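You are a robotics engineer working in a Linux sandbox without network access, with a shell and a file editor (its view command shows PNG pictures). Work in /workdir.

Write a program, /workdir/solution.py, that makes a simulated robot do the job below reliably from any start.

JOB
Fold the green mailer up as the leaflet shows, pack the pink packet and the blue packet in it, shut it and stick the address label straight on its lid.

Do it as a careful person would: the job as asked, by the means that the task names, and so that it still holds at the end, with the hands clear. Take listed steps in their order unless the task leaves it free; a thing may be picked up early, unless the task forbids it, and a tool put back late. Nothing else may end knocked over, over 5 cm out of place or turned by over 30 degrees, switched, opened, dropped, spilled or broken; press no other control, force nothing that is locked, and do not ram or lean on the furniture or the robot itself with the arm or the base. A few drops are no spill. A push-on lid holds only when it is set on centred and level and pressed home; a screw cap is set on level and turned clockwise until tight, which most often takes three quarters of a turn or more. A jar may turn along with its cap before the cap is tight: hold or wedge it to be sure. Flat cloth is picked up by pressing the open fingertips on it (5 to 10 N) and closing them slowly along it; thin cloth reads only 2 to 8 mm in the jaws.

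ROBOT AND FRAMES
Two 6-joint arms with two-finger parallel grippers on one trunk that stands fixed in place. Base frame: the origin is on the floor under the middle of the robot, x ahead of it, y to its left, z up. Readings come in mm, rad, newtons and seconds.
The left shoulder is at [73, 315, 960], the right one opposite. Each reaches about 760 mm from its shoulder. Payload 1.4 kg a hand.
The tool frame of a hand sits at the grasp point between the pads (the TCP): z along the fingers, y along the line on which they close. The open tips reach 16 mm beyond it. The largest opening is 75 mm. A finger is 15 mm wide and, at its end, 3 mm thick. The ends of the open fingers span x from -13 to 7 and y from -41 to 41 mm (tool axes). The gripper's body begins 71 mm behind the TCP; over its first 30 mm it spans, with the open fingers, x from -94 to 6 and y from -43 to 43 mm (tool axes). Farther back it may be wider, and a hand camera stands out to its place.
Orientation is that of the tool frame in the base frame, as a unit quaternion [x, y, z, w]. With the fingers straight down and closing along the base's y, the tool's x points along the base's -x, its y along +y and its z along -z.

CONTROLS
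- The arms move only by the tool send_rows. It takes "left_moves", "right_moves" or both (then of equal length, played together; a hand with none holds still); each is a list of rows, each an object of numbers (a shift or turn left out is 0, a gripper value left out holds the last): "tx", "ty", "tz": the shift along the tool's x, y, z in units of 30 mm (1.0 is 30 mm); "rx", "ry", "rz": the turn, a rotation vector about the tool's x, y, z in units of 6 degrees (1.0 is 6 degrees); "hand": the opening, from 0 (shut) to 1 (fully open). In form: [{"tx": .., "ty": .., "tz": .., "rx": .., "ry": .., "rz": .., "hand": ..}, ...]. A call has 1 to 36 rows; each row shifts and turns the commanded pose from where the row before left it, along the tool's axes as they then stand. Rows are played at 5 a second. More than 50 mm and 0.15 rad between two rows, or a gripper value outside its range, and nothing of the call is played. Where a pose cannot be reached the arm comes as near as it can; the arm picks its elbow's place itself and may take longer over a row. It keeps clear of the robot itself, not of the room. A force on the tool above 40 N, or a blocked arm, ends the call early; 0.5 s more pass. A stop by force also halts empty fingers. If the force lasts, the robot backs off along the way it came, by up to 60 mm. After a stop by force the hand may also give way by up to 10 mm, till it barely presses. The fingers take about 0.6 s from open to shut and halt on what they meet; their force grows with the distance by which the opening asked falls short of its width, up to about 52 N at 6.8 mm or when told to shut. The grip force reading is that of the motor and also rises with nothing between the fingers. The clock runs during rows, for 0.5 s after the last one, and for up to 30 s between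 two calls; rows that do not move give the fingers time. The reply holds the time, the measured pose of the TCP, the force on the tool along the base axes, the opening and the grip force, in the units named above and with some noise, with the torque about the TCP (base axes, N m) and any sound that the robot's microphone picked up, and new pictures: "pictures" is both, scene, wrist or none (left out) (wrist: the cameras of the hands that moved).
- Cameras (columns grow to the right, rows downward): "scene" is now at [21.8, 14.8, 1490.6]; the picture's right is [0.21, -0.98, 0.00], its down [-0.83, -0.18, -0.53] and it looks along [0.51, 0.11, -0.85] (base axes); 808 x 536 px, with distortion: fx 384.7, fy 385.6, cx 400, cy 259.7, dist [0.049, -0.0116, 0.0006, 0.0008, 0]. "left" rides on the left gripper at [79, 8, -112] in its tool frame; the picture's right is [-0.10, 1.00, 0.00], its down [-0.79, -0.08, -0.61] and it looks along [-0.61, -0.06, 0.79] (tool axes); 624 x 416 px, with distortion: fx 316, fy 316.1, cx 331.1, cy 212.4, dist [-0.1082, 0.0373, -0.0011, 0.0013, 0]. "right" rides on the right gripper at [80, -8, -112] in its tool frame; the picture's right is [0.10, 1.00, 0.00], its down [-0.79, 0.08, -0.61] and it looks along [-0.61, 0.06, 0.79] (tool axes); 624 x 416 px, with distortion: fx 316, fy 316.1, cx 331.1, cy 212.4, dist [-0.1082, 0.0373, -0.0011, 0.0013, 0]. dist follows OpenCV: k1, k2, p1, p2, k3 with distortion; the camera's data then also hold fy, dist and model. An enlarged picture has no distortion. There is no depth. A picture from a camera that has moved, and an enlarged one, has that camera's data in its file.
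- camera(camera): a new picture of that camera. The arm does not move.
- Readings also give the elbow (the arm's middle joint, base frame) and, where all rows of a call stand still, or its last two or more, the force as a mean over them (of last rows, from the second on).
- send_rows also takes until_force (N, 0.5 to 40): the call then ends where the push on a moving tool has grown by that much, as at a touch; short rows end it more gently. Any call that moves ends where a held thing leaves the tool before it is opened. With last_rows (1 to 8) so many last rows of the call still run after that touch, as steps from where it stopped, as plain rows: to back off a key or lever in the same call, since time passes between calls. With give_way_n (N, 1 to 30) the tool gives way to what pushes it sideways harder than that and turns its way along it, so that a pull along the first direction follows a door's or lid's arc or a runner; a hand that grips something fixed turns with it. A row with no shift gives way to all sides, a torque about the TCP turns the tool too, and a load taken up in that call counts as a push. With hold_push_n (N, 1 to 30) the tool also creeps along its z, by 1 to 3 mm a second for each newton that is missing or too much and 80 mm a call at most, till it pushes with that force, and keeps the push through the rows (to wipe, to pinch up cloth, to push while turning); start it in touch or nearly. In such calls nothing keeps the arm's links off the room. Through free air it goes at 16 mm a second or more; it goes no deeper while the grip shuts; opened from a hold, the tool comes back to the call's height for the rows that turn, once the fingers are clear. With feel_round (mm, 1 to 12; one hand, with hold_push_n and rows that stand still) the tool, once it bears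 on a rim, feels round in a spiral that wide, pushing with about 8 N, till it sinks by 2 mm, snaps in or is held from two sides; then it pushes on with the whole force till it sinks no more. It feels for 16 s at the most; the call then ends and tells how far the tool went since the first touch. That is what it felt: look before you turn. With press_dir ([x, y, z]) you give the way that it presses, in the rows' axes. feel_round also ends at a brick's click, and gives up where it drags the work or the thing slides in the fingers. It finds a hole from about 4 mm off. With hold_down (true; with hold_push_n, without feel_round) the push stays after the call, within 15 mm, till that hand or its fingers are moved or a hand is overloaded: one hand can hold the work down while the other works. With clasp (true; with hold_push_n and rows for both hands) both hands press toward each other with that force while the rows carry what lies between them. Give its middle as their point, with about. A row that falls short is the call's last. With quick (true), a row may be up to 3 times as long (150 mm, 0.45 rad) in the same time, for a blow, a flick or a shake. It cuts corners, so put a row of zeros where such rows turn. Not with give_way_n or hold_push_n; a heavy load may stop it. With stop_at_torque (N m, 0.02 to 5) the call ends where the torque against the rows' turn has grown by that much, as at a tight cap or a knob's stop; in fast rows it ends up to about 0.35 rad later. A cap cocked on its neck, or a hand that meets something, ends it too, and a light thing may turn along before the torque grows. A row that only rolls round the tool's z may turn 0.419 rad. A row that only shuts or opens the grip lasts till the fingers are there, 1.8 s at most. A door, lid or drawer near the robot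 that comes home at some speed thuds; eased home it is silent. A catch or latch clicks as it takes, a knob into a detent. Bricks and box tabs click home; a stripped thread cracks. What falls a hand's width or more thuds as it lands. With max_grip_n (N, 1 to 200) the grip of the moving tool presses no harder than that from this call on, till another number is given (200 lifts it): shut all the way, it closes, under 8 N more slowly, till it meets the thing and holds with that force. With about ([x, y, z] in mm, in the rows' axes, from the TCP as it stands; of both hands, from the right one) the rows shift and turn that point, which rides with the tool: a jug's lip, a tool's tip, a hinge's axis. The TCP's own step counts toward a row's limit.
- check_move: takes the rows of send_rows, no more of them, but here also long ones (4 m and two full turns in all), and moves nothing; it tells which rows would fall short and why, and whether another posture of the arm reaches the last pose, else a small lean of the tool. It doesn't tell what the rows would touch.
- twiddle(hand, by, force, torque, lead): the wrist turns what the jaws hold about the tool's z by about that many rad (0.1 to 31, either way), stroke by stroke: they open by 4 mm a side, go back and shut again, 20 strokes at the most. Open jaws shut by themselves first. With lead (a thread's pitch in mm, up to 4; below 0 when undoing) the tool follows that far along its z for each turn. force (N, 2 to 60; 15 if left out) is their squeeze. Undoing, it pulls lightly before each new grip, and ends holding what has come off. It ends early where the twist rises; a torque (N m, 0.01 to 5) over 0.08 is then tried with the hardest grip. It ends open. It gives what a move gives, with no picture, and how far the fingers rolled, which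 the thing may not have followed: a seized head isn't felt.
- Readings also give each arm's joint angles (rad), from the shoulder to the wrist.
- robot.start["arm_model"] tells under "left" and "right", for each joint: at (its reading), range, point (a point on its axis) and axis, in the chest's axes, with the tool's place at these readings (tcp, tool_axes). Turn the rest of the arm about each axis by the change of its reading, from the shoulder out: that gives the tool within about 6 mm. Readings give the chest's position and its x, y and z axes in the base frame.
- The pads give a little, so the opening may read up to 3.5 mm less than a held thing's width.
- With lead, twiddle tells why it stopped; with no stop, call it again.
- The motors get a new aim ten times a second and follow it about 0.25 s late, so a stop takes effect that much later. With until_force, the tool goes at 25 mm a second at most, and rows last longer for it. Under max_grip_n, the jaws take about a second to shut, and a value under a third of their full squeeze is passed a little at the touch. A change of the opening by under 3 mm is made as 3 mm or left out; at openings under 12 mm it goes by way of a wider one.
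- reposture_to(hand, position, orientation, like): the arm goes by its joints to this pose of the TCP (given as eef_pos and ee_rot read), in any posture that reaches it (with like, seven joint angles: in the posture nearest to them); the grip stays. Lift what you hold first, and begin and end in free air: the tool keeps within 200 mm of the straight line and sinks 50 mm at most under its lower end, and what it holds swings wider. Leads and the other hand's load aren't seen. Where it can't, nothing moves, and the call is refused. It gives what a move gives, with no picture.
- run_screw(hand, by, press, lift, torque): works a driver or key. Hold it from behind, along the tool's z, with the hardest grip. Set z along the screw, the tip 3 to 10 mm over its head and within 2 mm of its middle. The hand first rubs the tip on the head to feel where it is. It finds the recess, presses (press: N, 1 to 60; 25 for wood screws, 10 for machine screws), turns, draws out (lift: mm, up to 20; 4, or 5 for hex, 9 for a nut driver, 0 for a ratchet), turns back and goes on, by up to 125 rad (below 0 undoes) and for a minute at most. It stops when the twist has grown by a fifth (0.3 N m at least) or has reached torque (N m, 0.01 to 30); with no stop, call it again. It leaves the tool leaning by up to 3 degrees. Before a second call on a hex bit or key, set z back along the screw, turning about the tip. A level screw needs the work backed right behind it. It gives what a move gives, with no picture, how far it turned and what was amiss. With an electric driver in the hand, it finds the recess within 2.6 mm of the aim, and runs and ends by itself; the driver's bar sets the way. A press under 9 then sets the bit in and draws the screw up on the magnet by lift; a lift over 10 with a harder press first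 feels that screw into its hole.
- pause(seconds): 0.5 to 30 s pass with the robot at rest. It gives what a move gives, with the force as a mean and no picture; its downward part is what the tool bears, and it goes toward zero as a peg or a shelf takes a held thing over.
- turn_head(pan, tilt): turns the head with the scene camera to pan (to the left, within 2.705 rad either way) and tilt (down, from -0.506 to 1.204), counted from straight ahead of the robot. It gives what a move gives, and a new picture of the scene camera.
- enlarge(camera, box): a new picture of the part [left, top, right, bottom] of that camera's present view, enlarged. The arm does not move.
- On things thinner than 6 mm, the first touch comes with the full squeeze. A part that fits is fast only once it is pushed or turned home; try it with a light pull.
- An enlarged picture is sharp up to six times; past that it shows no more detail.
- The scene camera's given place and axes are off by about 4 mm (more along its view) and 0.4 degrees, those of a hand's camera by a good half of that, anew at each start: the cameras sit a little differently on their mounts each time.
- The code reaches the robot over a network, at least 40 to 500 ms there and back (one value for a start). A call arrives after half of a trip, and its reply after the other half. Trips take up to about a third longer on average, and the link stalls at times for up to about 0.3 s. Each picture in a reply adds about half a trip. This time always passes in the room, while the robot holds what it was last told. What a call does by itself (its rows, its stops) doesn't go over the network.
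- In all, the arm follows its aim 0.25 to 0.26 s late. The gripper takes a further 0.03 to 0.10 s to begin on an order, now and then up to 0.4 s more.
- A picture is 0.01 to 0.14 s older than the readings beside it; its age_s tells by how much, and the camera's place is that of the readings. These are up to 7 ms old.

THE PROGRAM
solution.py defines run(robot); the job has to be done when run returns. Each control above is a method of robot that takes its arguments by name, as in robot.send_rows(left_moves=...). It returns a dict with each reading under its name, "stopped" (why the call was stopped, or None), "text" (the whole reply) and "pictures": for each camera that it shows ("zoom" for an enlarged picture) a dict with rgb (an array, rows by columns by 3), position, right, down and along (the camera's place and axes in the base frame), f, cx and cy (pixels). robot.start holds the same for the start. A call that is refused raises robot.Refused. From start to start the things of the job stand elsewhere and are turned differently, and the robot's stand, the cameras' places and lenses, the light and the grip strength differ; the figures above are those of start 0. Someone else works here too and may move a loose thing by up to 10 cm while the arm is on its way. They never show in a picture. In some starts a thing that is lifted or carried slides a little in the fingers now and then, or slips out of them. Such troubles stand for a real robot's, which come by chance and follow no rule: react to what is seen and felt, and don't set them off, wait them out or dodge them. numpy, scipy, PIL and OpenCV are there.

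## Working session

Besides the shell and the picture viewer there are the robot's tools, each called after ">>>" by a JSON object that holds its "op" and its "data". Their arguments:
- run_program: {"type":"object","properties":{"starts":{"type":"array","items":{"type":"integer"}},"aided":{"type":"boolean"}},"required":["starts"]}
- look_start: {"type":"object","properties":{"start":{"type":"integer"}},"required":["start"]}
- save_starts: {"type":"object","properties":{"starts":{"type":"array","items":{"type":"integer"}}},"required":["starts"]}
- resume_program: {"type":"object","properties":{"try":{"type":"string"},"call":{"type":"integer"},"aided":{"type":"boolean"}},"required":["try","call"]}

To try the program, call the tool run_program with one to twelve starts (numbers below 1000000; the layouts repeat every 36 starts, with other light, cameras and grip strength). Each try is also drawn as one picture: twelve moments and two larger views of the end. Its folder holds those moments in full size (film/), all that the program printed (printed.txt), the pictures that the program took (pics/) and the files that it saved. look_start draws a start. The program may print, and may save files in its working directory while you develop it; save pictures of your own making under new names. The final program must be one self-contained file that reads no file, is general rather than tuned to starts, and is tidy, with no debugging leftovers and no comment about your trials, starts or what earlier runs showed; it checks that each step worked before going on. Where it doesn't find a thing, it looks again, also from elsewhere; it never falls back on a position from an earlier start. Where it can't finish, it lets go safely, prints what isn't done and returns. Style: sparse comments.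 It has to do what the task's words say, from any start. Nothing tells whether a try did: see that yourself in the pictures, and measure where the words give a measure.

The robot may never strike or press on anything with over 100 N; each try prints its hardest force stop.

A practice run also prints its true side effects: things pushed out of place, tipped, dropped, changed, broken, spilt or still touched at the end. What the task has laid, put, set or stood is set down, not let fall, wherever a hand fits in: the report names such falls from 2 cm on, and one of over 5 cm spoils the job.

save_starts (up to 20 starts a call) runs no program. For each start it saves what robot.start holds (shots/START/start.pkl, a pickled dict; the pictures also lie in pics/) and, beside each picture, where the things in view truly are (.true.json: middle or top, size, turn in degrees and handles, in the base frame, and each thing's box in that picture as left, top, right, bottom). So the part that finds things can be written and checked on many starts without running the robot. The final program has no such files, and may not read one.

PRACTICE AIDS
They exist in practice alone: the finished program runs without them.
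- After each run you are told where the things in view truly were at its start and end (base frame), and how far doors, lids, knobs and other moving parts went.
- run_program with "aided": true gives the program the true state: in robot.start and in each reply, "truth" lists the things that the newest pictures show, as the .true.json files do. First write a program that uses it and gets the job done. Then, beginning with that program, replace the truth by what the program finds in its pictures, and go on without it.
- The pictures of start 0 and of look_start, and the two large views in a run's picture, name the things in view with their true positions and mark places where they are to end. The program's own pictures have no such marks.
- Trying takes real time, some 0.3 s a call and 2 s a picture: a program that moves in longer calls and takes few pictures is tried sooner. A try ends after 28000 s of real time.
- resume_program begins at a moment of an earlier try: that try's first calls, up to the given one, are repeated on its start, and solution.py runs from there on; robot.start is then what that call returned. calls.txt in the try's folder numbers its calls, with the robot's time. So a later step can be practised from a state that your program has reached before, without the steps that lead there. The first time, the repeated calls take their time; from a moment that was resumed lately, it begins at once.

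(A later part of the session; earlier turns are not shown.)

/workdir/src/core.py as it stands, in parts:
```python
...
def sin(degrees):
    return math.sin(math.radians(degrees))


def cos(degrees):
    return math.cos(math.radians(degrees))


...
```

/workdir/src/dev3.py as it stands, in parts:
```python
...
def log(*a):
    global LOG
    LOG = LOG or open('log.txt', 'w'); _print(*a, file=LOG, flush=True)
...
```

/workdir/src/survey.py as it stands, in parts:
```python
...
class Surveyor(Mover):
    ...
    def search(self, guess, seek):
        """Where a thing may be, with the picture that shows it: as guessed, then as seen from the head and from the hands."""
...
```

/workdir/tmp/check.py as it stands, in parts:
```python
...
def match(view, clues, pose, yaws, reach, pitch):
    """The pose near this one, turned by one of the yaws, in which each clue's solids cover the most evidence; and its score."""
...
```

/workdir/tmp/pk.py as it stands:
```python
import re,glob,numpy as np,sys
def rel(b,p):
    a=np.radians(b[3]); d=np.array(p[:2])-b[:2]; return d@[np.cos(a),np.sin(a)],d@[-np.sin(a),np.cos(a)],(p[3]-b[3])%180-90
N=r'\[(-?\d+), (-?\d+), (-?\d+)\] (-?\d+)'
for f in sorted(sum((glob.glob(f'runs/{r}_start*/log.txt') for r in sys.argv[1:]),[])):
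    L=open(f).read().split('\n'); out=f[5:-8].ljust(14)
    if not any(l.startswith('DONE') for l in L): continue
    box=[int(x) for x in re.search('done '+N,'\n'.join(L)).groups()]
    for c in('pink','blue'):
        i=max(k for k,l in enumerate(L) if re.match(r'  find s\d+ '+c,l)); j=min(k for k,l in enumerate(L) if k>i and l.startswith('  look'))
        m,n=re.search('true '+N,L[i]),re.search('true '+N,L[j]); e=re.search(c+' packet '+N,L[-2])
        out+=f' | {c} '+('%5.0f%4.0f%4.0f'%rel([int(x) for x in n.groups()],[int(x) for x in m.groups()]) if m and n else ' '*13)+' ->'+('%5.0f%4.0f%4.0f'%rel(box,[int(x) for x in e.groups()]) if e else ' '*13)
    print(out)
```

```bash
cd /workdir && cat src/fold.py; grep -n "FAILED" -B12 -A3 runs/104_start1019/log.txt | cut -c1-220 | tail -90
```

```text
def rested(place, angles):
    return shifted(place, UP * (TABLE + CARD / 2 - apply(place, card_points(tuple(angles.items())))[:, 2].min()))


def squared(side):
    return {(part, side): 90 for part in ("outer", "top", "inner", "front ear", "back ear")}


def side_wall(side):
    return "base", *squared(side)


PIN = [(20, -10, 45), (35, 15, 55), (0, -40, 30), (90, -20, 130)]
SQUEEZE = [(19, 12, 25), (-25, -45, -5)]
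# The three crease angles of a side wall; the hand's lean and opening; its push on the card and toward the box.
ROLL = [(40, 0, 0, 55, 0, 0.8, 0), (58, 2, 1, 55, 0, 1.3, 0), (76, 3, 2, 55, 0, 1.5, 0), (90, 6, 5, 55, 0, 2.2, 0),
        (91, 8, 7, 55, 70, 2.3, 0), (92, 18, 15, 50, 70, 3.2, 0), (89, 30, 25, 45, 70, 3.4, -0.5), (85, 42, 35, 40, 70, 3.6, -0.3),
        (83, 54, 45, 34, 68, 3.8, 0), (83, 63, 55, 26, 60, 4.0, 1), (84, 70, 65, 18, 50, 4.0, 2.5), (86, 76, 72, 10, 38, 4.0, 3.5)]


class Folder(Arranger):
    def nudging(self, angles, panel, along, depth, R, opening=0.0, finger=0, free=1, moments=None):
        """A fingertip on a panel's outer face, `depth` in from its edge, holding its crease at that angle."""
        angles = {**self.angles, **angles}
        _, crease, away, _ = PANELS[panel]
        T = panel_pose(panel, angles)
        out, normal = T[:3, :2] @ away, T[:3, 2]
        edge = apply(T, [*(crease + np.multiply(away, panel_size(panel)[1]) + along * np.abs(away[::-1])), 0])
        flanks = np.concatenate([(FINGER[4:8] * [1, s, 1] - TIP) @ R.T for s in ([finger] if finger else [1, -1])])
        ride = np.clip(np.arctan2(flanks @ normal, flanks @ out).max(), 0, 1.2) if R[:, 2] @ out < 0 else 0
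        corner = 5.5 * abs(R[:, 0] @ normal) + (1.2 if finger else 2.5) * abs(R[:, 1] @ normal)
        tip = edge - depth * (math.cos(ride) * out + math.sin(ride) * normal) - corner * normal
        contact = edge if ride else tip
        moments = {panel: crease_moment(panel, angles[panel], self.angles[panel]), **(moments or {})}
        levers = np.array([cross(axis, contact - point) for point, axis in (crease_line(name, angles) for name in moments)])
        force = np.linalg.solve(levers.T @ levers + 60 * np.eye(3), levers.T @ list(moments.values()))
        at, turned = TIP + [0, finger * (opening / 2 + 1.2), 0], self.place[:3, :3]
        axes = np.array([normal, out, cross(normal, out)]) @ turned.T
        return Touch(self.place @ posed(R, tip, at), opening, turned @ force, at, (), axes, free, depth + 10)

    def pinning(self, side, u, right, back, spin):
        pose = self.place @ posed(leaning(right, back, spin, side), [side * u, 0, CARD + 2])
        return {self.hand(side): Touch(pose, force=-20 * UP, near=25)}

    def lift_front(self):
        """With one fingertip pressed on the base and the other against the front wall's edge, tip the hand till the crease gives."""
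        def spanning(tilt, finger, v, height, push, side, u, lean):
            at = TIP + [0, side * finger * 36.5, 0]
            pose = self.place @ posed(turn([-1, 0, 0], tilt) @ leaning(lean, 0, 90, side), [side * u, v, height + 5 * abs(sin(lean))], at)
            return {self.hand(side): Touch(pose, 72, -push * UP, at, ("base", "front"))}

        states = (-6, 1, -131, 44, 0), (-2.5, -1, -45, 3, 23), (29, -1, -45, 3, 23)
        way = self.prepare("lift the front wall", lambda *s: [self.stage(spanning(*state, *s)) for state in states],
                           [(45, 28, 65), (0, -10, 30)], ways=[(1,), (-1,)])
        arm = self.hand(way[0])
        self.approach(arm, spanning(-6, 1, -131, 4, 0, *way)[arm], 40 * UP, self.glance)
        self.glide(spanning(-6, 1, -130, 0, 0.5, *way), spanning(-6, 1, -118, 0.5, 0, *way), step=2)
        self.settle(arm, tries=1)
        self.snap("nudged", arm.name)
        level = spanning(*states[1], *way)[arm]
        self.glide({arm: backed(level, NONE)}, {arm: level._replace(at=0.83 * level.at + 0.17 * TIP)}, rows=4)
        self.hold(arm, 3, 0, max_grip_n=14)
        self.snap("shut", arm.name)
        if arm.opening < 55:
            raise Failed("the finger missed the front wall's edge")
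        with suppress(Failed):
            self.glide(*[{arm: spanning(tilt, *states[2][1:], *way)[arm]._replace(opening=0)} for tilt in range(2, 30, 3)])
        self.snap("tipped", arm.name)
        self.hold(arm, 2, 1)
        self.glide(spanning(24, -1, -45, 6, 0, *way), spanning(10, -1, -52, 55, 0, *way), rows=3, max_grip_n=200)
        self.angles["front"] = 10

    def raise_front(self):
        left, right = self.arms

        def pushed(angle, u, entry, lean, back, *pin):
            lean, depth = np.interp(angle, [22, 80], [entry, lean]), np.interp(angle, [3, 16, 35, 60], [0, 8, 8, 15])
            touch = self.nudging({"front": angle}, "front", u, depth - 6 * abs(sin(lean)) * (angle < 20), leaning(lean, back, 90), 32, 1)
            held = Touch(self.place @ posed(leaning(*pin, -1), [-18, 32, CARD + 2]), force=-20 * UP, near=25)
            return self.stage({right: touch, left: held}, {"front": angle})

        def stages(*settings):
            course = [pushed(angle, *settings) for angle in (rest, 90, 158)]
            before = [backed(course[0].hands[right], height * UP - 10 * self.place[:3, 1]) for height in (55, 0)]
            return [self.stage({**course[0].hands, right: touch}) for touch in before] + course

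        rest = self.angles["front"]
        settings = self.prepare("raise the front wall", stages, [(35, 20, 55), (0, -15, 15), (25, 0, 45), (-30, -45, -25)] + PIN[1:])
        first = pushed(rest, *settings).hands
        self.press({left: first[left]})
        self.glance()
        first = pushed(rest, *settings).hands
        self.approach(right, backed(first[right], -10 * self.place[:3, 1]), 45 * UP)
        self.glide({right: first[right]}, step=4)
        self.guide([{right: pushed(a, *settings).hands[right]} for a in (*range(22, 143, 12), 150, 158) if a > rest],
                   give=4, astray=11.5, optional=2)
        self.snap("front", "right")
        self.robot.pause(seconds=18)
        self.angles.update({"front": 93, ("front ear", 1): -22, ("front ear", -1): -22})
        free = backed(pushed(85, *settings).hands[right], NONE)
        self.glide({right: pushed(128, *settings).hands[right]}, {right: free}, {right: backed(free, -45 * free.pose[:3, 2])}, rows=3)
        self.leave(left, 80 * UP)

    def raise_back(self):
        """Break the back crease by lifting the base, take the lid while it hangs in the air, and pull the back wall over by it."""
        left, right = self.arms
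        broken, tipped_by = 30.0, min(45, self.angles["base"])

        def lifting(angle, u, slant, *pin):
            angles = {"base": angle, "back": angle, "front": np.interp(angle, [tipped_by + 10, 58], [self.angles["front"], 46])}
            axes = (self.place @ panel_pose("base", angles))[:3, [2, 1, 0]].T
            force = axes[0] * (crease_moment("back", angle, tipped_by) / 118 + 0.2)
            held = Touch(self.place @ posed(leaning(*pin, -1), [-45, 76, CARD + 2]), force=-14 * UP, near=25)
            pinch = self.front_grip(self.place, angles, u, slant)._replace(force=force, axes=axes, free=1)
            return self.stage({right: pinch, left: held}, angles)

        def both(place, angles, u, slant, v, skew, loaded=False):
            angles = {**self.angles, "base": 0, **angles}
            lid = place @ panel_pose("lid", angles) @ gripping(-62.5, v, -skew)
            crease = apply(inverse(lid) @ place, crease_line("lid", angles)[0] + [u, 0, 0])
            wall = (place @ panel_pose("back", angles))[:3, [2, 1, 0]].T
            bend = crease_moment("back", angles["back"], broken) + np.interp(angles["back"], [140, 157], [0, 130])
            unbend = crease_moment("lid", angles["lid"], 0)
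            pushes = [(bend - unbend) / 63, min(-bend / 118 - 0.5, (bend - unbend) / 63 * cos(angles["back"]))]
            force = np.linalg.lstsq([wall[0], place[:3, 2]], pushes, rcond=None)[0] * loaded
            counter = -force * [1, 1, angles["back"] < 80] - loaded * UP * (angles["back"] >= 80)
            pinch = self.front_grip(place, angles, u, slant)._replace(force=counter, axes=place[:3, [1, 0, 2]].T, free=1)
            return self.stage({left: Touch(lid, 0, force, crease, ("lid", ("wing", -1)), wall, 1), right: pinch}, angles, place)

        def taking(tilt, roll, yaw, pull, sag, *grips, swung=1.0):
            R = turn(UP, swung * yaw) @ turn([0, 1, 0], roll) @ turn([-1, 0, 0], tilt + 0.8 * roll + broken)
            angles = {**self.angles, "base": 0, "front": 85 - sag, "back": broken}
            return both(rested(self.place @ posed(R, [0, -59 - pull, 0], [0, -59, 0]), angles), angles, *grips)

        def bending(angle, *grips):
            angles = {"front": np.interp(angle, [95, 157], [82, 66]), "back": angle, "lid": np.interp(angle, [95, 157], [0, -50])}
            return both(self.place, angles, *grips, loaded=True)

        def lowering(share, take, *grips):
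            angles = {**take.angles, "front": 82, "back": 80}
            angles = {name: angle + share * (angles[name] - angle) for name, angle in take.angles.items()}
            return both(rested(blend(take.place, self.place, share), angles), angles, *grips, loaded=True)

        def stages(*settings):
            take, grips = taking(*settings), settings[5:]
            wide = take.hands[left]._replace(opening=WIDEST)
            eased = both(self.place, {"back": 92, "lid": -22}, *grips)
            out = backed(eased.hands[left], -85 * eased.hands[left].pose[:3, 2], opening=WIDEST)
            passed = [taking(*settings, swung=share)._replace(hands={}) for share in (0.35, 0.7)]
            passed += [stage._replace(hands={right: stage.hands[right]})
                       for stage in (lifting(58, *grips[:2], 0, 0, 0), taking(*settings, swung=0))]
            reaching = [take._replace(hands={**take.hands, left: t}) for t in (wide, backed(wide, -85 * take.place[:3, 0]))]
            pulling = [lowering(0.35, take, *grips), lowering(0.7, take, *grips), bending(110, *grips), bending(157, *grips)]
            return [*reaching, *pulling, eased._replace(hands={left: out}), *passed]

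        hang_ranges = [(5, -5, 30), (15, 0, 35), (0, -40, 40), (0, -60, 100), (15, 0, 30)]
        grip_ranges = [(10, -30, 50), (25, -10, 45), (180, 160, 205), (20, -10, 40)]
        settings = self.prepare("raise the back wall", stages, hang_ranges + grip_ranges)
        grips = settings[5:]
        pin = self.plan("break the back crease", lambda *s: [lifting(a, *grips[:2], *s) for a in (tipped_by, 58)],
                        [(40, 15, 60), (0, -30, 40), (60, -30, 130)])
        first = lifting(tipped_by, *grips[:2], *pin).hands
        self.grasp(right, first[right], -60 * first[right].pose[:3, 2], check=self.glance)
        self.press({left: first[left]}, -70 * first[left].pose[:3, 2])
        self.guide([{right: lifting(a, *grips[:2], *pin).hands[right]} for a in np.linspace(tipped_by + 8, 58, 6)], limit=3)
        self.snap("broken")
        self.glide(*[{right: backed(lifting(a, *grips[:2], *pin).hands[right], NONE)} for a in (48, 39, broken)])
        target, rests, eased = self.place, self.angles, lifting(broken, *grips[:2], *pin)
        drawn, take = taking(*settings, swung=0), taking(*settings)
        try:
            self.angles = eased.angles
            self.leave(left, -90 * first[left].pose[:3, 2])
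            self.rest(left)
            self.glide(*[{right: stage.hands[right]._replace(force=0.4 * UP)} for stage in (drawn, take)])
            self.settle(right, tries=1)
            if right.opening < 1:
                raise Failed("the blank slipped from the fingers")
            self.place, self.angles = take.place, take.angles
            hanging = fit_card(self.card_view(take.place), take.place, take.angles, right.pose[:3, 3])
            self.noted("glance", self.seen, hanging)
            self.noted("lid off", (inverse(take.hands[left].pose) @ both(hanging.place, hanging.angles, *grips).hands[left].pose)[:3, 3])
            if sound(hanging):
                self.place, self.angles = hanging.place, hanging.angles
            self.grasp(left, both(self.place, {}, *grips).hands[left], -85 * take.place[:3, 0], WIDEST)
        except Failed:
            self.withdraw(left)
            if right.opening >= 1:
                self.glide({right: drawn.hands[right]}, {right: backed(eased.hands[right], NONE)}, step=8)
            raise
        finally:
            self.place, self.angles = target, rests
        self.glide(*[lowering(share, take, *grips).hands for share in np.linspace(0.1, 1, 10)])
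        self.snap("down")
        self.angles.update({"base": 0, "back": 92, "lid": -22, ("back ear", 1): -22, ("back ear", -1): -22})
        self.guide([bending(angle, *grips).hands for angle in (90, 104, 118, 130, 140, 149, 157)], limit=4, give=10, optional=2)
        self.snap("bent")
        self.robot.pause(seconds=18)
        rest = both(target, {}, *grips).hands
        self.glide(rest, rows=8)
        self.leave(left, -85 * rest[left].pose[:3, 2], WIDEST)
        self.leave(right, 65 * UP, 30)

    def fold_ear(self, wall, side):
        arm, ear, way = self.hand(side), (wall + " ear", side), 1 if wall == "back" else -1
        start = self.angles[ear]

        def touch(angle, right, back, spin, swing):
            R = turn(UP, -side * way * swing * (1 - angle / 145)) @ leaning(right, back, spin, side)
            push = self.nudging({ear: angle, wall: upright(angle)}, ear, way * 81, np.interp(angle, [0, 50], [17, 20]), R)
            return push._replace(force=0.85 * push.force - UP * np.interp(angle, [60, 110], [0, 1.2]))

        def upright(angle):
            return np.interp(angle, [0, 60], [self.angles[wall], 90])

        def stages(*settings):
            first, holder = touch(start, *settings[:4]), self.pinning(-side, *settings[4:])
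            return [self.stage({arm: backed(first, 30 * first.axes[1] - 10 * first.axes[0]), **holder})] + [
                self.stage({arm: touch(a, *settings[:4]), **holder}, {ear: a, wall: upright(a)}) for a in (start, 40, 90, 145)]

        leans = [(45, 25, 72), (-10, -35, 35), (-40, -100, 130), (0, -30, 30)]
        others = [(*lean, *(liked for liked, _, _ in PIN)) for lean in ((50, 0, -80, 0), (65, 0, 20, 0))]
        lean, pin = np.split(np.array(self.prepare("fold an ear", stages, leans + PIN, others)), 2)
        self.press(self.pinning(-side, *pin))
        self.glance()
        first = touch(start, *lean)
        self.approach(arm, backed(first, -10 * first.axes[0]), 30 * first.axes[1])
        self.guide([{arm: touch(angle, *lean)} for angle in np.linspace(start, 145, 11)[1:]], limit=3, give=1.5, astray=15)
        self.robot.pause(seconds=6)
        self.snap("ear", arm.name)
        self.angles[ear] = self.angles[wall] = 82
        last = touch(62, *lean)
        self.glide(*[{arm: touch(angle, *lean)} for angle in (125, 105, 85)], {arm: backed(last, NONE)})
        self.leave(arm, -30 * last.pose[:3, 2])
        self.rest(arm)
        self.leave(self.hand(-side), 70 * UP)

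    def rock(self, side):
        """Bend a side flap up by tipping the box onto it."""
        arm = self.hand(side)

        def rocked(angle, u, slant, wall=self.angles["front"]):
            place = self.place @ tipped([side * 88.5, 0, CARD / 2], [0, side, 0], angle)
            grip = self.front_grip(place, {"front": wall}, u, slant, side)
            edge = apply(inverse(grip.pose) @ self.place, [side * 135, -50, 0])
            return self.stage({arm: grip._replace(force=-UP * min(4.5, angle / 4), at=edge)}, {("outer", side): angle}, place)

        most, *grip = self.prepare("tip the box", lambda most, *grip: [rocked(a, *grip) for a in (0, most / 2, most)],
                                   [(64, 50, 66), (0, -45, 45), (-10, -35, 25)])
        level, angles = rocked(0, *grip).hands[arm], np.linspace(0, most, 7)
        self.grasp(arm, level, -60 * level.pose[:3, 2], 30, self.glance)
        self.glide(*[rocked(angle, *grip).hands for angle in angles[1:]])
        self.snap("rocked")
        self.robot.pause(seconds=4)
        self.glide(*[{arm: backed(rocked(angle, *grip).hands[arm], NONE)} for angle in angles[-2::-1]], rocked(0, *grip, 92).hands)
        self.angles["outer", side] = sprung_back(most)
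        self.leave(arm, 65 * UP, 30)

    def stand_back(self):
        """Draw the back wall upright by one of its ears, so that they lie low enough for the side walls to fold over them."""
        def drawn(angle, push, side, slant):
            ear = "back ear", side
            pose = self.place @ panel_pose(ear, {**self.angles, "back": angle}) @ gripping(side * 113, 97, -90 - side * slant, -side)
            return self.stage({self.hand(side): Touch(pose, force=-push * UP, on=(ear,))}, {"back": angle})

        def stages(*grip):
            first = drawn(start, 0, *grip)
            return [first._replace(hands={arm: t._replace(opening=30) for arm, t in first.hands.items()}), drawn(91, 3, *grip)]

        start = self.angles["back"]
        open_sides = [(side,) for side in (1, -1) if self.angles["top", side] < 20]
        grip = self.prepare("stand the back wall up", stages, [(25, 5, 45)], ways=open_sides)
        (arm, first), = drawn(start, 0, *grip).hands.items()
        self.grasp(arm, first, -55 * first.pose[:3, 2], 30, self.glance)
        self.glide(drawn(91, 3, *grip).hands, rows=6)
        self.snap("stood", arm.name)
        self.angles["back"] = 89
        self.leave(arm, -55 * arm.goal[:3, 2], 24)

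    def roll_side(self, side):
        """Raise a side flap and roll it over the ears; one that is curled already is held upright by the outer finger."""
        arm = self.hand(side)
        outer, top, inner = (("outer", side), ("top", side), ("inner", side))
        curled = self.angles[top] + self.angles[inner] > 55

        def rolled(wall, strip, fold, lean, opening, push, inward, v, back, *pin):
            angles, R = {outer: wall, top: strip, inner: fold}, leaning(lean, back, 0, side)
            if push is None:
                touch = self.nudging(angles, outer, v, 25, R, opening, -side)
            else:
                touch = self.nudging(angles, inner, v, 22, R, opening, side, 1 + (strip > 25))
                touch = touch._replace(force=push * touch.axes[0] - inward * side * self.place[:3, 0])
            return self.stage({arm: touch._replace(on=(outer, top, inner)), **self.pinning(-side, *pin)}, angles)

        def stages(*settings):
            first, *later = (rolled(*course[i], *settings) for i in (0, len(course) // 3, -5, -3, -1))
            before = backed(first.hands[arm], away - 8 * first.hands[arm].axes[0])
            return [self.stage({**first.hands, arm: before}), *later, *self.locking(side, *settings)]

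        start, away = [self.angles[part] for part in (outer, top, inner)], 32 * side * self.place[:3, 0]
        if curled:
            course = [(wall, *start[1:], 55, 72, None, 0) for wall in np.linspace(min(start[0], 70), 88, 5)]
            course += [(92, *state, None, 0) for state in ((57, 22, 45, 58), (60, 35, 30, 52), (65, 52, 15, 44), (72, 65, 8, 36))]
        else:
            course = [(*start, 55, 0, 0, 0)]
            course += [(state[0], *np.maximum(state[1:3], start[1:]), *state[3:]) for state in ROLL if state[0] > min(start[0] + 5, 80)]
        settings = self.prepare("roll a side wall", stages, SQUEEZE + PIN)
        self.press(self.pinning(-side, *settings[2:]))
        self.glance()
        steps = [{arm: rolled(*state, *settings).hands[arm]} for state in course]
        self.approach(arm, backed(steps[0][arm], -8 * steps[0][arm].axes[0]), away)
        upright, self.clicks = 5 if curled else -7, 0
        self.guide(steps[1:upright], limit=1)
        self.snap("up", arm.name)
        self.guide(steps[upright:-3], limit=3)
        self.snap("over", arm.name)
        self.guide(steps[-3:], limit=3)
        self.snap("rolled", arm.name)
        self.lock_side(side, *settings[:2])

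    def retake_side(self, side):
        """Take a side wall that stands doubled but unlocked from above, and lock it."""
        self.angles.update({("top", side): 78, ("inner", side): 102})
        v, back, *pin = self.prepare("take a side wall", partial(self.locking, side), SQUEEZE + PIN)
        self.press(self.pinning(-side, *pin))
        self.glance()
        astride = self.squeezing(side, v, back, 0, 0)._replace(opening=42)
        self.approach(self.hand(side), astride, -60 * astride.pose[:3, 2])
        self.lock_side(side, v, back)

    def locked(self, side):
        return self.angles["inner", side] == 90

    def squeezing(self, side, v, back, lean, lift):
        pose = self.place @ posed(leaning(lean, back, 0, side), [side * 90, v, 26], TIP - [0, side * 4.5, 0])
        return Touch(pose, 0, lift * UP, on=side_wall(side))

    def seating(self, side, push, opening=0):
        return Touch(self.place @ posed(leaning(0, -49, 0, side), [side * 85.5, -44, 67], PALM), opening, -push * UP, PALM, side_wall(side))

    def locking(self, side, v, back, *pin):
        touches = self.squeezing(side, v, back, 22, 4), backed(self.seating(side, 0), 12 * UP, force=-28 * UP)
        return [self.stage({self.hand(side): touch, **self.pinning(-side, *pin)}, squared(side)) for touch in touches]

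    def lock_side(self, side, v, back):
        """Squeeze the rolled flap into a double wall, ease its tabs over the floor, and press them home with the palm."""
        arm, level = self.hand(side), self.squeezing(side, v, back, 0, -1)
        self.glide({arm: level}, rows=6, max_grip_n=200)
        self.noted("shut", 10 * arm.opening, self.hand(-side).force)
        for lean in (8, 12, 16, 22, 28):
            if not 11 < arm.opening < 32:
                break
            self.glide({arm: self.squeezing(side, v, back, lean, 4)}, rows=4)
            self.noted("lean", lean, 10 * arm.opening, self.hand(-side).force, arm.force)
            self.glide({arm: level}, rows=4)
            self.noted("level", 10 * arm.opening, self.hand(-side).force)
        self.snap("squeezed", arm.name)
        if not 6 < arm.opening < 12:
            raise Failed("a side wall does not close")
        self.hold(arm, 3, 0, max_grip_n=9)
        self.glide({arm: self.seating(side, 10)}, rows=8)
        for push in (24, 27, 30):
            self.glide({arm: self.seating(side, push)}, rows=5)
            self.noted("seat", push, arm.miss(PALM), arm.force)
            if self.clicks:
                break
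        self.snap("clicked", arm.name)
        self.glide({arm: self.seating(side, 24, 14)}, {arm: self.seating(side, 24, 20)}, {arm: self.seating(side, 0, 20)}, rows=3)
        self.glide({arm: backed(self.seating(side, 0, 20), 75 * UP)}, max_grip_n=200)
        if not self.clicks:
            raise Failed("the tabs of a side wall did not click")
        self.angles.update(squared(side))
        if self.locked(-side):
            self.angles.update(front=90, back=90)
        self.rest(arm)
        self.leave(self.hand(-side), 70 * UP)
154-     l miss [0.6 1.2 2. ] F [1.8 0.2 0. ] extra [-0.1] read [ 3.3  1.3 -0.9]
155-     l miss [1.8 3.5 3. ] F [ 1.8  0.3 -0.4] extra [0.2] read [ 3.3  1.7 -1.5]
156-     l miss [0.8 3.2 2.5] F [ 1.8  0.3 -0.8] extra [0.4] read [ 2.2  2.3 -0.3]
157-     l miss [0.4 5.2 3.4] F [ 1.8  0.3 -1.2] extra [0.5] read [ 2.2  1.2 -0.5]
158-     l miss [-0.1  7.4  4.8] F [ 1.8  0.3 -1.2] extra [0.4] read [ 1.6  1.6 -2.2]
159-     l miss [-3.   7.6  5.6] F [ 1.8  0.4 -1.2] extra [-0.1] read [ 0.7  1.  -1. ]
160-     l miss [-2.4  7.8  7. ] F [ 1.8  0.4 -1.2] extra [-0.5] read [1.3 2.2 1. ]
161-     l miss [-1.6  6.2  6.6] F [ 1.8  0.4 -1.2] extra [-0.8] read [ 1.1  0.9 -0.5]
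162-  look s048 436 6 [366, -159, 740] -84 true [373, -158, 741] -83 Rbe=-44 Rfe=-30 front=81 lid=-32
163-== 7 fold the right back ear | call 285 t 586.2 real 1139 cpu 41
164-  elsewhere fold an ear -5.0 -5.0 [  -0. -159.    6.]
165-  plan fold an ear [41, -24, -40, -22, 20, 35, 0, 90] {'right fingers': (-5, 1)}
166:FAILED there is no room to fold an ear 
167-* s049 failed [373, -158, 741] -83 Rbe=-44 Rfe=-30 front=81 lid=-32 open [0.0, 0.0]
168-  look s050 434 8 [366, -159, 740] -84 true [373, -158, 741] -83 Rbe=-44 Rfe=-30 front=81 lid=-32
169-== 8 fold the right back ear | call 287 t 586.2 real 1161 cpu 51
--
226-     r miss [0.9 1.1 2.9] F [ 3.1 -0.4  0. ] extra [-0.4 -0.1] read [ 2.5 -1.  -1.1]
227-     r miss [-0.7 -0.7  3.2] F [ 3.5 -0.3  0. ] extra [-0.6 -0.7] read [ 1.1  0.2 -3.2]
228-     r miss [-4.2  4.5  3.5] F [ 3.8 -0.  -0. ] extra [-1.4 -0.4] read [ 1.9  0.5 -1.5]
229-     r miss [-2.7  3.8  3.1] F [ 3.8 -0.  -0. ] extra [-1.8 -0.1] read [ 1.1  0.4 -1.4]
230-     r miss [-2.8  3.9  3.2] F [ 3.8 -0.  -0. ] extra [-2.3  0.1] read [ 1.6  1.1 -1.4]
231-     r miss [-1.9  3.8  2.9] F [ 3.8 -0.  -0. ] extra [-2.6  0.4] read [ 1.4  0.6 -0.3]
232-     r miss [-1.4  2.5  3.1] F [ 3.8 -0.  -0. ] extra [-2.9  0.4] read [ 0.3  1.6 -2.3]
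233-     r miss [ 3.8 -0.4  3.2] F [ 3.6  0.9 -0. ] extra [0.7 0. ] read [ 3.4  1.4 -2. ]
234-     r miss [-1.9 -0.5  3.3] F [ 2.4  1.9 -0. ] extra [ 0.3 -0.1] read [ 1.8  1.6 -1.4]
235-     r miss [ 3.1 -1.2  4.7] F [ 1.2  2.1 -0. ] extra [ 0.8 -0.3] read [ 0.4  0.9 -2.7]
236-     r miss [ 2.3 -0.9  4.5] F [ 1.2  2.1 -0. ] extra [ 1.2 -0.5] read [ 1.3  0.9 -2.5]
237-     r miss [ 1.  -1.   4.8] F [ 1.2  2.1 -0. ] extra [ 1.3 -0.7] read [ 2.4  0.6 -1.2]
238:FAILED BREAK before squeeze 
239-* s064 failed [398, -56, 741] -66 Lbe=83 Lfe=82 Ri=45 Rt=98 back=86 open [0.0, 38.5]
240-  look s065 443 22 [391, -58, 740] -66 true [399, -56, 741] -66 Rfe=85(90) Ri=22(11) Ro=51 Rt=56(66)
241-== 13 lock the right side | call 427 t 870.3 real 1723 cpu 81
--
250-     r miss [-0.1 -2.6  1.6] F [3.5 0.3 0. ] extra [-0.2] read [ 3.3 -1.2 -3.5]
251-     r miss [-0.2 -2.5  1.7] F [3.5 0.3 0. ] extra [-0.2] read [ 4.8 -1.5  0. ]
252-  shut 162.0 [-1.  0. 22.]
253-  lean 8 143.0 [-2.  1. 23.] [-2. -2.  3.]
254-  level 142.0 [-0.  0. 23.]
255-  lean 12 116.0 [-1.  2. 22.] [-7. -0.  6.]
256-  level 107.0 [-1.  2. 23.]
257-  seat 24 [ 2. -2. -0.] [ 1. -1. 25.]
258-FF 914.2 22 [-1.  2. 22.] 27 [ 1. -0. 27.] ['lock_side', 'lock_side']
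259-  seat 27 [ 3. -3.  1.] [ 1. -0. 27.]
260-FF 915.9 22 [-1.  1. 22.] 29 [ 2.  1. 29.] ['lock_side', 'lock_side']
261-  seat 30 [ 3. -4.  1.] [ 2.  1. 29.]
262:FAILED the tabs of a side wall did not click 
263-* s067 failed [399, -56, 741] -66 Lbe=83 Lfe=82 Ri=109 Rt=70 back=86 front=87 open [0.0, 18.4]
264-  look s068 382 17 [391, -58, 740] -66 true [399, -56, 741] -66 Rfe=90(78) Ri=108(102) Rt=70(98)
265-== 14 lock the right side | call 467 t 937.8 real 1892 cpu 84
--
299-     l miss [-0.4 -3.8  2.2] F [ 2.4  1.9 -0. ] extra [0.3 0.7] read [ 0.9  4.6 -0.1]
300-     l miss [ 7.  -0.9  3.3] F [1.2 2.1 0. ] extra [1.1 0.4] read [-0.2  4.3 -1.1]
301-     l miss [ 5.7 -1.   3.2] F [1.2 2.1 0. ] extra [1.7 0.1] read [ 1.9  2.  -0.5]
302-     l miss [ 2.  -1.4  4.1] F [1.2 2.1 0. ] extra [ 1.9 -0.4] read [ 0.8  2.5 -1.4]
303-     l miss [ 1.6 -1.4  3.5] F [1.2 2.1 0. ] extra [ 2.1 -0.8] read [ 4.  -0.9  0.2]
304-     l miss [-1.4 -1.1  3.6] F [1.2 2.1 0. ] extra [ 1.9 -1.1] read [3.2 0.9 0.7]
305-  shut 195.0 [ 0. -0. 20.]
306-  lean 8 140.0 [ 1. -1. 21.] [ 2. -3. -0.]
307-  level 133.0 [ 1. -1. 20.]
308-  lean 12 130.0 [-1.  0. 22.] [ 6. -7.  0.]
309-  level 87.0 [ 1.  1. 19.]
310-!! 1098.6 left hand out of reach, approached as far as the arm can: row 4 (row 4: the arm would meet the other arm; short by 1.0 mm and 0.07 rad) | heard: click, click
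311:FAILED a hand was stopped 
312-* s076 failed [415, -169, 741] -70 Li=100 Lt=80 open [9.3, 0.0]
313-!! 1104.0 right hand out of reach, approached as far as the arm can: row 3 (row 3: the arm would meet the other arm; short by 7.0 mm and 0.017 rad)
314-  look s077 405 6 [408, -171, 740] -70 true [415, -169, 741] -70 lid=-31
```

```bash
cd /workdir && sed -n 284,296p runs/104_start1019/log.txt | cut -c1-220; sed -n 310,324p runs/104_start1019/log.txt | cut -c1-220; grep -h "meet the other" runs/{09,10}*/log.txt | wc -l;  grep -n "meet the other" runs/{09,10}*/log.txt | cut -c1-200; cat src/plan.py
```

```text
     l miss [ 1.1 -0.4  3.5] F [ 1.3 -0.   0. ] extra [-0.2] read [ 2.5  1.2 -1.3]
     l miss [-0.4 -1.2  4.3] F [1.5 0.  0. ] extra [-0.3] read [ 3.1  0.4 -0.8]
     l miss [-1.6 -5.5  5. ] F [ 2.2 -0.  -0. ] extra [-0.8] read [ 3.  -0.3 -0.9]
     l miss [-0.6 -4.8  2.5] F [2.3 0.  0. ] extra [-1.] read [ 1.6 -1.3 -0.8]
     l miss [0.2 5.2 1.8] F [ 3.2 -0.  -0. ] extra [0.1] read [ 5.1 -0.2 -1. ]
     l miss [1.9 2.8 3.1] F [ 3.1 -0.4 -0. ] extra [ 0.5 -0.1] read [ 4.4  0.6 -1. ]
     l miss [1.3 2.3 3.5] F [ 3.5 -0.3 -0. ] extra [ 0.4 -0.5] read [ 3.1 -0.   0.3]
     l miss [-5.7 10.7  3. ] F [3.8 0.  0. ] extra [0.1 0.4] read [ 4.3  2.4 -1.3]
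     l miss [-5.6 10.7  3.2] F [3.8 0.  0. ] extra [-0.2  1.3] read [5.3 0.4 0.5]
     l miss [-5.   9.6  2.7] F [3.8 0.  0. ] extra [-0.5  2. ] read [ 2.8  0.6 -0.2]
     l miss [-3.9  7.3  2.1] F [3.8 0.  0. ] extra [-0.9  2.1] read [ 2.7  2.2 -1.1]
     l miss [-3.6  6.9  2.2] F [3.8 0.  0. ] extra [-1.4  2.2] read [1.5 0.7 0.3]
     l miss [-2.6  5.8  2.7] F [3.8 0.  0. ] extra [-1.8  2. ] read [ 2.1  1.9 -0.9]
!! 1098.6 left hand out of reach, approached as far as the arm can: row 4 (row 4: the arm would meet the other arm; short by 1.0 mm and 0.07 rad) | heard: click, click
FAILED a hand was stopped 
* s076 failed [415, -169, 741] -70 Li=100 Lt=80 open [9.3, 0.0]
!! 1104.0 right hand out of reach, approached as far as the arm can: row 3 (row 3: the arm would meet the other arm; short by 7.0 mm and 0.017 rad)
  look s077 405 6 [408, -171, 740] -70 true [415, -169, 741] -70 lid=-31
== 17 lock the left side | call 563 t 1115.3 real 2333 cpu 95
  plan take a side wall [17, -19, 20, 34, 3, 90] {}
  glance s078 332 8 [407, -170, 740] -69 true [415, -169, 741] -70 Lbe=90(84) Lfe=90(85) Li=99
  shut 86.0 [ 2. -0. 21.]
  seat 24 [ 1. -1. -1.] [-1.  0. 24.]
  look s079 370 16 [407, -171, 740] -70 true [415, -169, 741] -70 lid=-31(-35)
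== 18 pack the pink packet | call 582 t 1159.9 real 2454 cpu 97
  look s080 371 15 [407, -171, 740] -70 true [415, -169, 741] -70 lid=-31(-35)
  find s081 pink [419, 161, 749] 66 1.54 true [425, 162, 749] -114
  find s082 pink [418, 161, 749] 66 1.55 true [425, 162, 749] -114
16
runs/094_start56/log.txt:5:!! 518.2 left hand out of reach, approached as far as the arm can: row 1 (row 1: the arm would meet the other arm; short by 8.0 mm and 0.017 rad)
runs/096_start102/log.txt:368:!! 1695.2 right hand out of reach, approached as far as the arm can: row 17 (row 17: the arm would meet the other arm; short by 6.0 mm and 0.017 rad)
runs/096_start102/log.txt:371:!! 1698.8 right hand out of reach, approached as far as the arm can: row 4 (row 4: the arm would meet the other arm; short by 20.0 mm and 0.0 rad)
runs/096_start102/log.txt:379:!! 1727.5 right hand out of reach, approached as far as the arm can: row 24 (row 24: the arm would meet the other arm; short by 12.0 mm and 0.0 rad)
runs/096_start102/log.txt:389:!! 1760.4 right hand out of reach, approached as far as the arm can: row 24 (row 24: the arm would meet the other arm; short by 18.0 mm and 0.0 rad)
runs/096_start102/log.txt:400:!! 1793.5 right hand out of reach, approached as far as the arm can: row 24 (row 24: the arm would meet the other arm; short by 8.0 mm and 0.0 rad)
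runs/096_start102/log.txt:410:!! 1827.4 right hand out of reach, approached as far as the arm can: row 27 (row 27: the arm would meet the other arm; short by 25.0 mm and 0.0 rad)
runs/096_start102/log.txt:414:!! 1834.0 left hand out of reach, approached as far as the arm can: row 6 (row 6: the arm would meet the other arm; short by 15.0 mm and 0.017 rad)
runs/096_start102/log.txt:415:!! 1835.2 left hand out of reach, approached as far as the arm can: row 1 (row 1: the arm would meet the other arm; short by 10.0 mm and 0.017 rad)
runs/096_start102/log.txt:416:!! 1836.3 right hand out of reach, approached as far as the arm can: row 1 (row 1: the arm would meet the other arm; short by 13.0 mm and 0.035 rad)
runs/096_start102/log.txt:419:!! 1839.2 left hand out of reach, approached as far as the arm can: row 4 (row 4: the arm would meet the other arm; short by 23.0 mm and 0.035 rad)
runs/102_start382/log.txt:68:!! 381.2 right hand out of reach, approached as far as the arm can: row 25 (row 25: the arm would meet the other arm; short by 8.0 mm and 0.0 rad)
runs/102_start382/log.txt:75:!! 420.2 right hand out of reach, approached as far as the arm can: row 26 (row 26: the arm would meet the other arm; short by 18.0 mm and 0.0 rad)
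runs/102_start382/log.txt:78:!! 426.9 left hand out of reach, approached as far as the arm can: row 2 (row 2: the arm would meet the other arm; short by 10.0 mm and 0.035 rad)
runs/104_start1019/log.txt:310:!! 1098.6 left hand out of reach, approached as far as the arm can: row 4 (row 4: the arm would meet the other arm; short by 1.0 mm and 0.07 rad) | heard: click, click
runs/104_start1019/log.txt:313:!! 1104.0 right hand out of reach, approached as far as the arm can: row 3 (row 3: the arm would meet the other arm; short by 7.0 mm and 0.017 rad)
# A hand's part in a step: it exerts force at its point `at` and may touch the panels `on` or the card within `near` of it.
# It is kept on course along the first `free` of its axes and follows the card along the others.
Touch = namedtuple("Touch", "pose opening force at on axes free near", defaults=(0.0, NONE, TIP, (), np.eye(3), 0, 0))
Stage = namedtuple("Stage", "hands place angles")
RANDOM = np.random.default_rng(0)


def turn(axis, degrees):
    return rot_exp(math.radians(degrees) * unit(axis))


def tipped(point, axis, degrees):
    return nudge(np.r_[NONE, math.radians(degrees) * unit(axis)], np.array(point, float))


def leaning(right, back, spin, side=1):
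    """Fingers down in the mailer's axes, the wrist leaning right and back, the camera spun from the front to the right."""
    down = np.array([[0.0, -1, 0], [-1, 0, 0], [0, 0, -1]])
    return rot_y(math.radians(side * right)) @ rot_x(-math.radians(back)) @ rot_z(math.radians(side * spin)) @ down


def posed(R, point, at=TIP):
    return frame(R, np.asarray(point, float) - R @ at)


def backed(touch, shift, **changes):
    return touch._replace(**{"pose": shifted(touch.pose, shift), "force": NONE, "free": 0, **changes})


def carried(touch, move):
    return touch._replace(pose=move @ touch.pose, force=move[:3, :3] @ touch.force, axes=touch.axes @ move[:3, :3].T)


def limbs(arm, q):
    """The hand's pose and points along the arm."""
    T, joints = arm.links(q + arm.offset)
    _, elbow, wrist, knuckle = apply(arm.base, joints)
    return arm.base @ T, np.array([knuckle, wrist, 0.75 * wrist + 0.25 * elbow, (wrist + elbow) / 2, elbow])


def apart(one, two):
    spare = [np.linalg.norm(one[2][:, None] - two[2], axis=2).min() - 145]
    for (shape, T, _), (other, U, limb) in ((one, two), (two, one)):
        spare += [shape.distances(apply(inverse(T) @ U, other.points)).min() - 15, shape.distances(apply(inverse(T), limb)).min() - 70]
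    return min(spare)


def margins(stage, room):
    """Spare distances (mm) from joint limits, the table, the room, the card and the other hand."""
    angles = tuple(stage.angles.items())
    card = apply(stage.place, card_points(angles))
    out = {"card room": room.distances(card[::2])[len(TRUNK.solids):].min() + 8, "card table": card[:, 2].min() - TABLE + 20}
    real, sent = [], []
    for arm, touch in stage.hands.items():
        q, shape, back = arm.solve(touch.pose), hand_shape(4 * round(touch.opening / 4)), inverse(touch.pose)
        reached, limb = limbs(arm, q)
        points = apply(touch.pose, shape.points)
        pressed = q + arm.lean(q, touch.force, touch.at) if touch.force.any() else q
        slack = 100 * min(arm.slack(q), arm.slack(pressed))
        stretch = min(arm.stretch(q), arm.stretch(pressed) + 3) - (gap(reached, touch.pose)[0] if arm.stretch(q) < 0.7 else 0)
        command, joints = arm.links(pressed)
        near = shape.distances(apply(back, card))
        if touch.on or touch.near:
            others = apply(back @ stage.place, card_points(angles, touch.on))
            near[:2] = shape.distances(others[((others - touch.at) ** 2).sum(1) > touch.near ** 2])[:2]
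        out[arm.name + " joints"] = min(2 * slack, slack * math.sin(q[4]), 100 * math.sin(q[4]) - 17, stretch - 6)
        out[arm.name + " trunk"] = min(TRUNK.distances(apply(command, shape.points)).min() - 17, TRUNK.distances(joints[2:]).min() - 62)
        out[arm.name + " table"] = points[shape.points[:, 2] < -45, 2].min() - TABLE - 8
        motor = limb[1] + 28 * np.array([math.sin(q[0]), arm.side * math.cos(q[0]), 0])
        out[arm.name + " room"] = min(room.distances(points).min(), room.distances(np.r_[limb, [motor]]).min() - 55)
        out[arm.name + " fingers"] = 2 * near[:2].min()
        out[arm.name + " card"] = min(near[2:].min(), np.linalg.norm(card[::6, None] - limb, axis=2).min() - 45)
        real.append((shape, touch.pose, limb))
        sent.append(real[-1] if pressed is q else (shape, *limbs(arm, pressed)))
    if len(real) == 2:
        out["hands"] = apart(*real)
        out["commands"] = apart(*sent) + 5 if any(t.force.any() for t in stage.hands.values()) else out["hands"] + 5
    return out


def choose(make, room, ranges, others=(), wanted=15.0, tries=4):
    """The settings, each given as (liked, low, high), that leave the most room in the stages that make(*settings) gives."""
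    liked, low, high = np.array(ranges, float).T
    span = high - low

    def spare(x):
        return np.array([m for stage in make(*(low + (x - 1) * span)) for m in margins(stage, room).values()])

    def misfit(x):
        lack = np.maximum(wanted - spare(x), 0)
        return np.r_[lack * np.sqrt(1 + np.minimum(lack, 2 * wanted) / 4), 12 * (x - 1 - (liked - low) / span)]

    starts = [1 + (np.array(guess) - low) / span for guess in (liked, *others)]
    best = None
    for i in range(len(starts) + tries - 1):
        x = starts[i] if i < len(starts) else min(1 + RANDOM.random((15, len(span))), key=lambda x: (misfit(x) ** 2).sum())
        fit = least_squares(misfit, np.clip(x, 1.001, 1.999), bounds=(1, 2), diff_step=0.004, max_nfev=20, ftol=0.02, xtol=0.003)
        if best is None or fit.cost < best.cost:
            best, least = fit, spare(fit.x).min()
        if least > wanted / 2:
            break
    return low + (best.x - 1) * span, least
```

```bash
cd /workdir && cat runs/{09,10}*/log.txt | grep "^FAILED" | cut -c1-70 | sort | uniq -c | sort -rn; grep -l "reach the" runs/*/log.txt; grep -h "Could not" runs/101_*/printed.txt | sort | uniq -c; python3 - <<'E'
import re,glob,numpy as np
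N=r'\[(-?\d+), (-?\d+), (-?\d+)\] (-?\d+)'
def rel(b,p):
    a=np.radians(b[3]); d=np.array(p[:2])-b[:2]; return d@[np.cos(a),np.sin(a)],d@[-np.sin(a),np.cos(a)]
E={'pink':[],'blue':[]}
for f in sorted(glob.glob('runs/09*/log.txt')+glob.glob('runs/10*/log.txt')):
    L=open(f).read().split('\n')
    for i,l in enumerate(L):
        m=re.match(r'  plan carry the (\w+) packet (\[.*?\])',l)
        if m and len(eval(m[2]))==7:
            s=eval(m[2]); T=L[i+1:i+9]
            if any('FAILED' in t for t in T[:6]): continue
            try:
                a=[t for t in T if t.startswith('  find')][0]; b=[t for t in T if t.startswith('  look')][0]
                u,v=rel([int(x) for x in re.search('true '+N,b).groups()],[int(x) for x in re.search('true '+N,a).groups()])
                u2,v2=rel([int(x) for x in re.search(N,b).groups()],[int(x) for x in re.search(N,a).groups()])
            except Exception: continue
            E[m[1]].append((v-s[5],s[5],v2-v,s[0]))
for c,e in E.items():
    e=np.array(e); print(c,len(e),e.mean(0).round(1),e.std(0).round(1),np.sort(e[:,0]).round()[[0,1,2,3,-4,-3,-2,-1]])
E
```

```text
     33 FAILED the card does not follow the hand
     13 FAILED BREAK before squeeze 
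     12 FAILED BREAK in seating 
     11 FAILED the label was moved
     11 FAILED a side wall does not close
     10 FAILED a hand was stopped
      9 FAILED the right hand did not get hold of the card
      9 FAILED BREAK in seating
      8 FAILED there is no room to roll a side wall
      8 FAILED there is no room to fold an ear
      8 FAILED the pink packet was moved
      8 FAILED BREAK before squeeze
      7 FAILED there is no room to carry the pink packet
      7 FAILED the right arm was stopped on its way
      7 FAILED the left arm was stopped on its way
      7 FAILED a side wall does not close 
      5 FAILED there is no room to flatten a wing
      5 FAILED the pink packet is not in the fingers
      5 FAILED the mailer was moved 
      5 FAILED the card does not follow the hand 
      4 FAILED there is no room to raise the back wall
      4 FAILED there is no room to crease a flap of the lid
      4 FAILED the tabs of a side wall did not click
      4 FAILED the blue packet was moved
      3 FAILED the tabs of a side wall did not click 
      3 FAILED the left hand did not get hold of the card
      3 FAILED the blank does not slide into place
      2 FAILED there is no room to fold an ear 
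      2 FAILED the mailer was moved
      2 FAILED the mailer is not to be seen
      2 FAILED a hand was stopped 
      2 FAILED a finger strays on the card 
      1 FAILED there is no room to let the lid go
      1 FAILED there is no room to carry the pink packet 
      1 FAILED the label does not come off the feeder
      1 FAILED the blue packet was moved 
      1 FAILED the blue packet is not in the fingers
      1 FAILED a hand is blocked
      1 FAILED a finger strays on the card
runs/083_start17/log.txt
runs/083_start18/log.txt
runs/083_start22/log.txt
runs/091_start38/log.txt
runs/092_start54/log.txt
runs/095_start53/log.txt
runs/095_start58/log.txt
runs/096_start74/log.txt
runs/100_start126/log.txt
runs/102_start362/log.txt
runs/104_start1026/log.txt
      1 Could not fold the left back ear: the card does not follow the hand.
      1 Could not fold the right front ear: the card does not follow the hand.
      1 Could not lay the blank out: the pink packet is not in the fingers.
      1 Could not lay the blank out: there is no room to carry the pink packet.
      1 Could not lock the left side: a hand was stopped.
      2 Could not lock the left side: a side wall does not close.
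      2 Could not lock the left side: the card does not follow the hand.
      1 Could not pack the blue packet: the blue packet was moved.
      1 Could not pack the pink packet: there is no room to carry the pink packet.
pink 92 [-0.3  2.9  2.  -1. ] [3.1 1.8 1.7 0.3] [-17.  -6.  -6.  -5.   4.   4.   6.   7.]
blue 91 [-2.4  4.   3.4 -1. ] [3.  0.8 2.  0.3] [-9. -8. -7. -7.  3.  3.  3.  3.]
```

```bash
cd /workdir && python3 - <<'E'
import re,glob,numpy as np
from collections import Counter
C=Counter()
for f in sorted(glob.glob('runs/09[5-9]*/log.txt')+glob.glob('runs/10*/log.txt')):
    st=''
    for l in open(f):
        if l.startswith('=='): st=' '.join(l.split('|')[0].split()[2:])
        if l.startswith('FAILED') and 'BREAK' not in l: C[(st,l[7:].strip())]+=1; 
for k,v in sorted(C.items(),key=lambda kv:-kv[1]): print(v,k)
E
python3 tmp/pk.py 090 091 092 095 | awk '{print}' | sort -k5 -n | head -4; grep -n "def match" -A32 src/sight.py; grep -n "def packet_clues" -A14 src/sight.py
```

```text
14 ('lock the left side', 'a side wall does not close')
9 ('lock the left side', 'the card does not follow the hand')
5 ('stick the label on', 'the right arm was stopped on its way')
5 ('fold the right front ear', 'the mailer was moved')
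4 ('pack the pink packet', 'there is no room to carry the pink packet')
3 ('lay the blank out', 'the pink packet is not in the fingers')
3 ('tuck the lid in', 'the card does not follow the hand')
3 ('lock the left side', 'a hand was stopped')
3 ('fold the right back ear', 'there is no room to fold an ear')
3 ('lock the right side', 'the tabs of a side wall did not click')
2 ('raise the back wall', 'a hand was stopped')
2 ('lay the blank out', 'there is no room to carry the pink packet')
2 ('fold the left back ear', 'the card does not follow the hand')
2 ('lay the blank out', 'the pink packet was moved')
2 ('pack the blue packet', 'the blue packet was moved')
2 ('raise the front wall', 'the right arm was stopped on its way')
2 ('lock the right side', 'a side wall does not close')
2 ('lock the right side', 'a hand was stopped')
2 ('lock the left side', 'the tabs of a side wall did not click')
1 ('raise the front wall', 'a finger strays on the card')
1 ('pack the pink packet', 'the mailer is not to be seen')
1 ('pack the pink packet', 'the pink packet was moved')
1 ('fold the left wing in', 'there is no room to flatten a wing')
1 ('fold the left wing in', 'there is no room to let the lid go')
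1 ('raise the front wall', 'a hand was stopped')
1 ('fold the left front ear', 'a finger strays on the card')
1 ('fold the right back ear', 'a finger strays on the card')
092_start49    | pink    34  -2   0 ->   39  -0   1 | blue   -25   5  -1 ->  -26   5   0
095_start60    | pink    31  -1   0 ->   33   0   0 | blue   -29  -1  -2 ->  -33  -0  -2
095_start70    | pink    33  -1   1 ->   38  -1   1 | blue   -25   7  -1 ->  -26   7   0
091_start46    | pink    32  -0   0 ->   35   0  -1 | blue   -28   2  -1 ->  -30   1  -2
137:def match(view, clues, pose, yaws, reach, pitch):
138-    """The pose near this one, turned by one of the yaws, in which each clue's solids cover the most evidence; and its score."""
139-    corners = apply(pose, np.concatenate([solid for _, solids in clues for solid in solids]))
140-    middle, radius = pose[:3, 3], np.linalg.norm(corners - pose[:3, 3], axis=1).max() + np.ptp(corners[:, 2])
141-    wide, close = (Chart(middle - r, middle + r, pitch, middle[2]) for r in (radius + reach, radius))
142-    colours = view.sample(wide.points)
143-    seen = [cv2.GaussianBlur(np.float32(evidence(colours)) * np.isfinite(colours[..., 0]), (0, 0), 1.5) for evidence, _ in clues]
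144-    found = []
145-    for yaw in yaws:
146-        turned = tipped(middle, UP, yaw) @ pose
147-        masks = np.float32([close.shadow([apply(turned, solid) for solid in solids], view.eye) for _, solids in clues])
148-        _, score, _, cell = cv2.minMaxLoc(sum(cv2.matchTemplate(*pair, cv2.TM_CCORR) for pair in zip(seen, masks)))
149-        found.append((score, shifted(turned, [*(pitch * np.array(cell) - reach), 0]), score / masks.sum()))
150-    return max(found, key=lambda f: f[0])[1:]
151-
152-
153-def locate(view, place, angles, yaws, reach):
154-    return match(view, [(lambda rgb: 2 * (tint(rgb, "green") > 0) - 1, card_solids(np.eye(4), angles))], place, yaws, reach, 4)[0]
155-
156-
157-# `agreed` and `missed` count the visible points of the contour that do and do not lie on an edge in the picture;
158-# `stray` is the green area (cm2) that the fit leaves unexplained.
159-Fit = namedtuple("Fit", "place angles information agreed missed stray")
160-
161-
162-def fit_card(view, place, angles, pivot=None):
163-    """Fit the place and the angles of the loose creases; with a pivot the card may also leave the table."""
164-    loose = [name for name, angle in angles.items() if angle % 90]
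165-    hangs = np.array([[hangs_from(name, crease) for crease in loose] for name in PANELS])
166-    lying = 1e-5 if pivot is None else 1
167-    prior = np.r_[30, 30, 30 * lying, 0.2 * lying, 0.2 * lying, 0.2, [0.08] * len(loose)] ** -2.0
168-    middle, angles, total = place[:3, 3] if pivot is None else pivot, dict(angles), np.zeros(len(prior))
169-    for reach in (30, 24, 18, 13, 9, 7, 7) + (() if pivot is None else (5, 4, 4)):
195:def packet_clues(colour):
196-    return [(lambda rgb: 3 * (tint(rgb, colour) > 0), [PACKET])]
197-
198-
199-def grey(rgb, wood):
200-    """The brightness of what has no colour, relative to the table's."""
201-    red, green, blue = np.moveaxis(rgb / wood, -1, 0)
202-    return np.where((blue > 1.35 * red) & (blue > 1.2 * green) & (green > red), red, np.nan)
203-
204-
205-def label_clues(wood):
206-    margin = [block(x, y, [0]) for x, y in (((-58, 58), (46, 92)), ((-58, -50), (-12, 46)), ((50, 58), (-12, 46)))]
207-    return [(lambda rgb: 2 * reshaped(grey(rgb, wood) > 0.9, cv2.MORPH_CLOSE, 5) - 1, [LABEL]),
208-            (lambda rgb: 3 * (grey(rgb, wood) < 0.8) - 1, margin)]
209-
```

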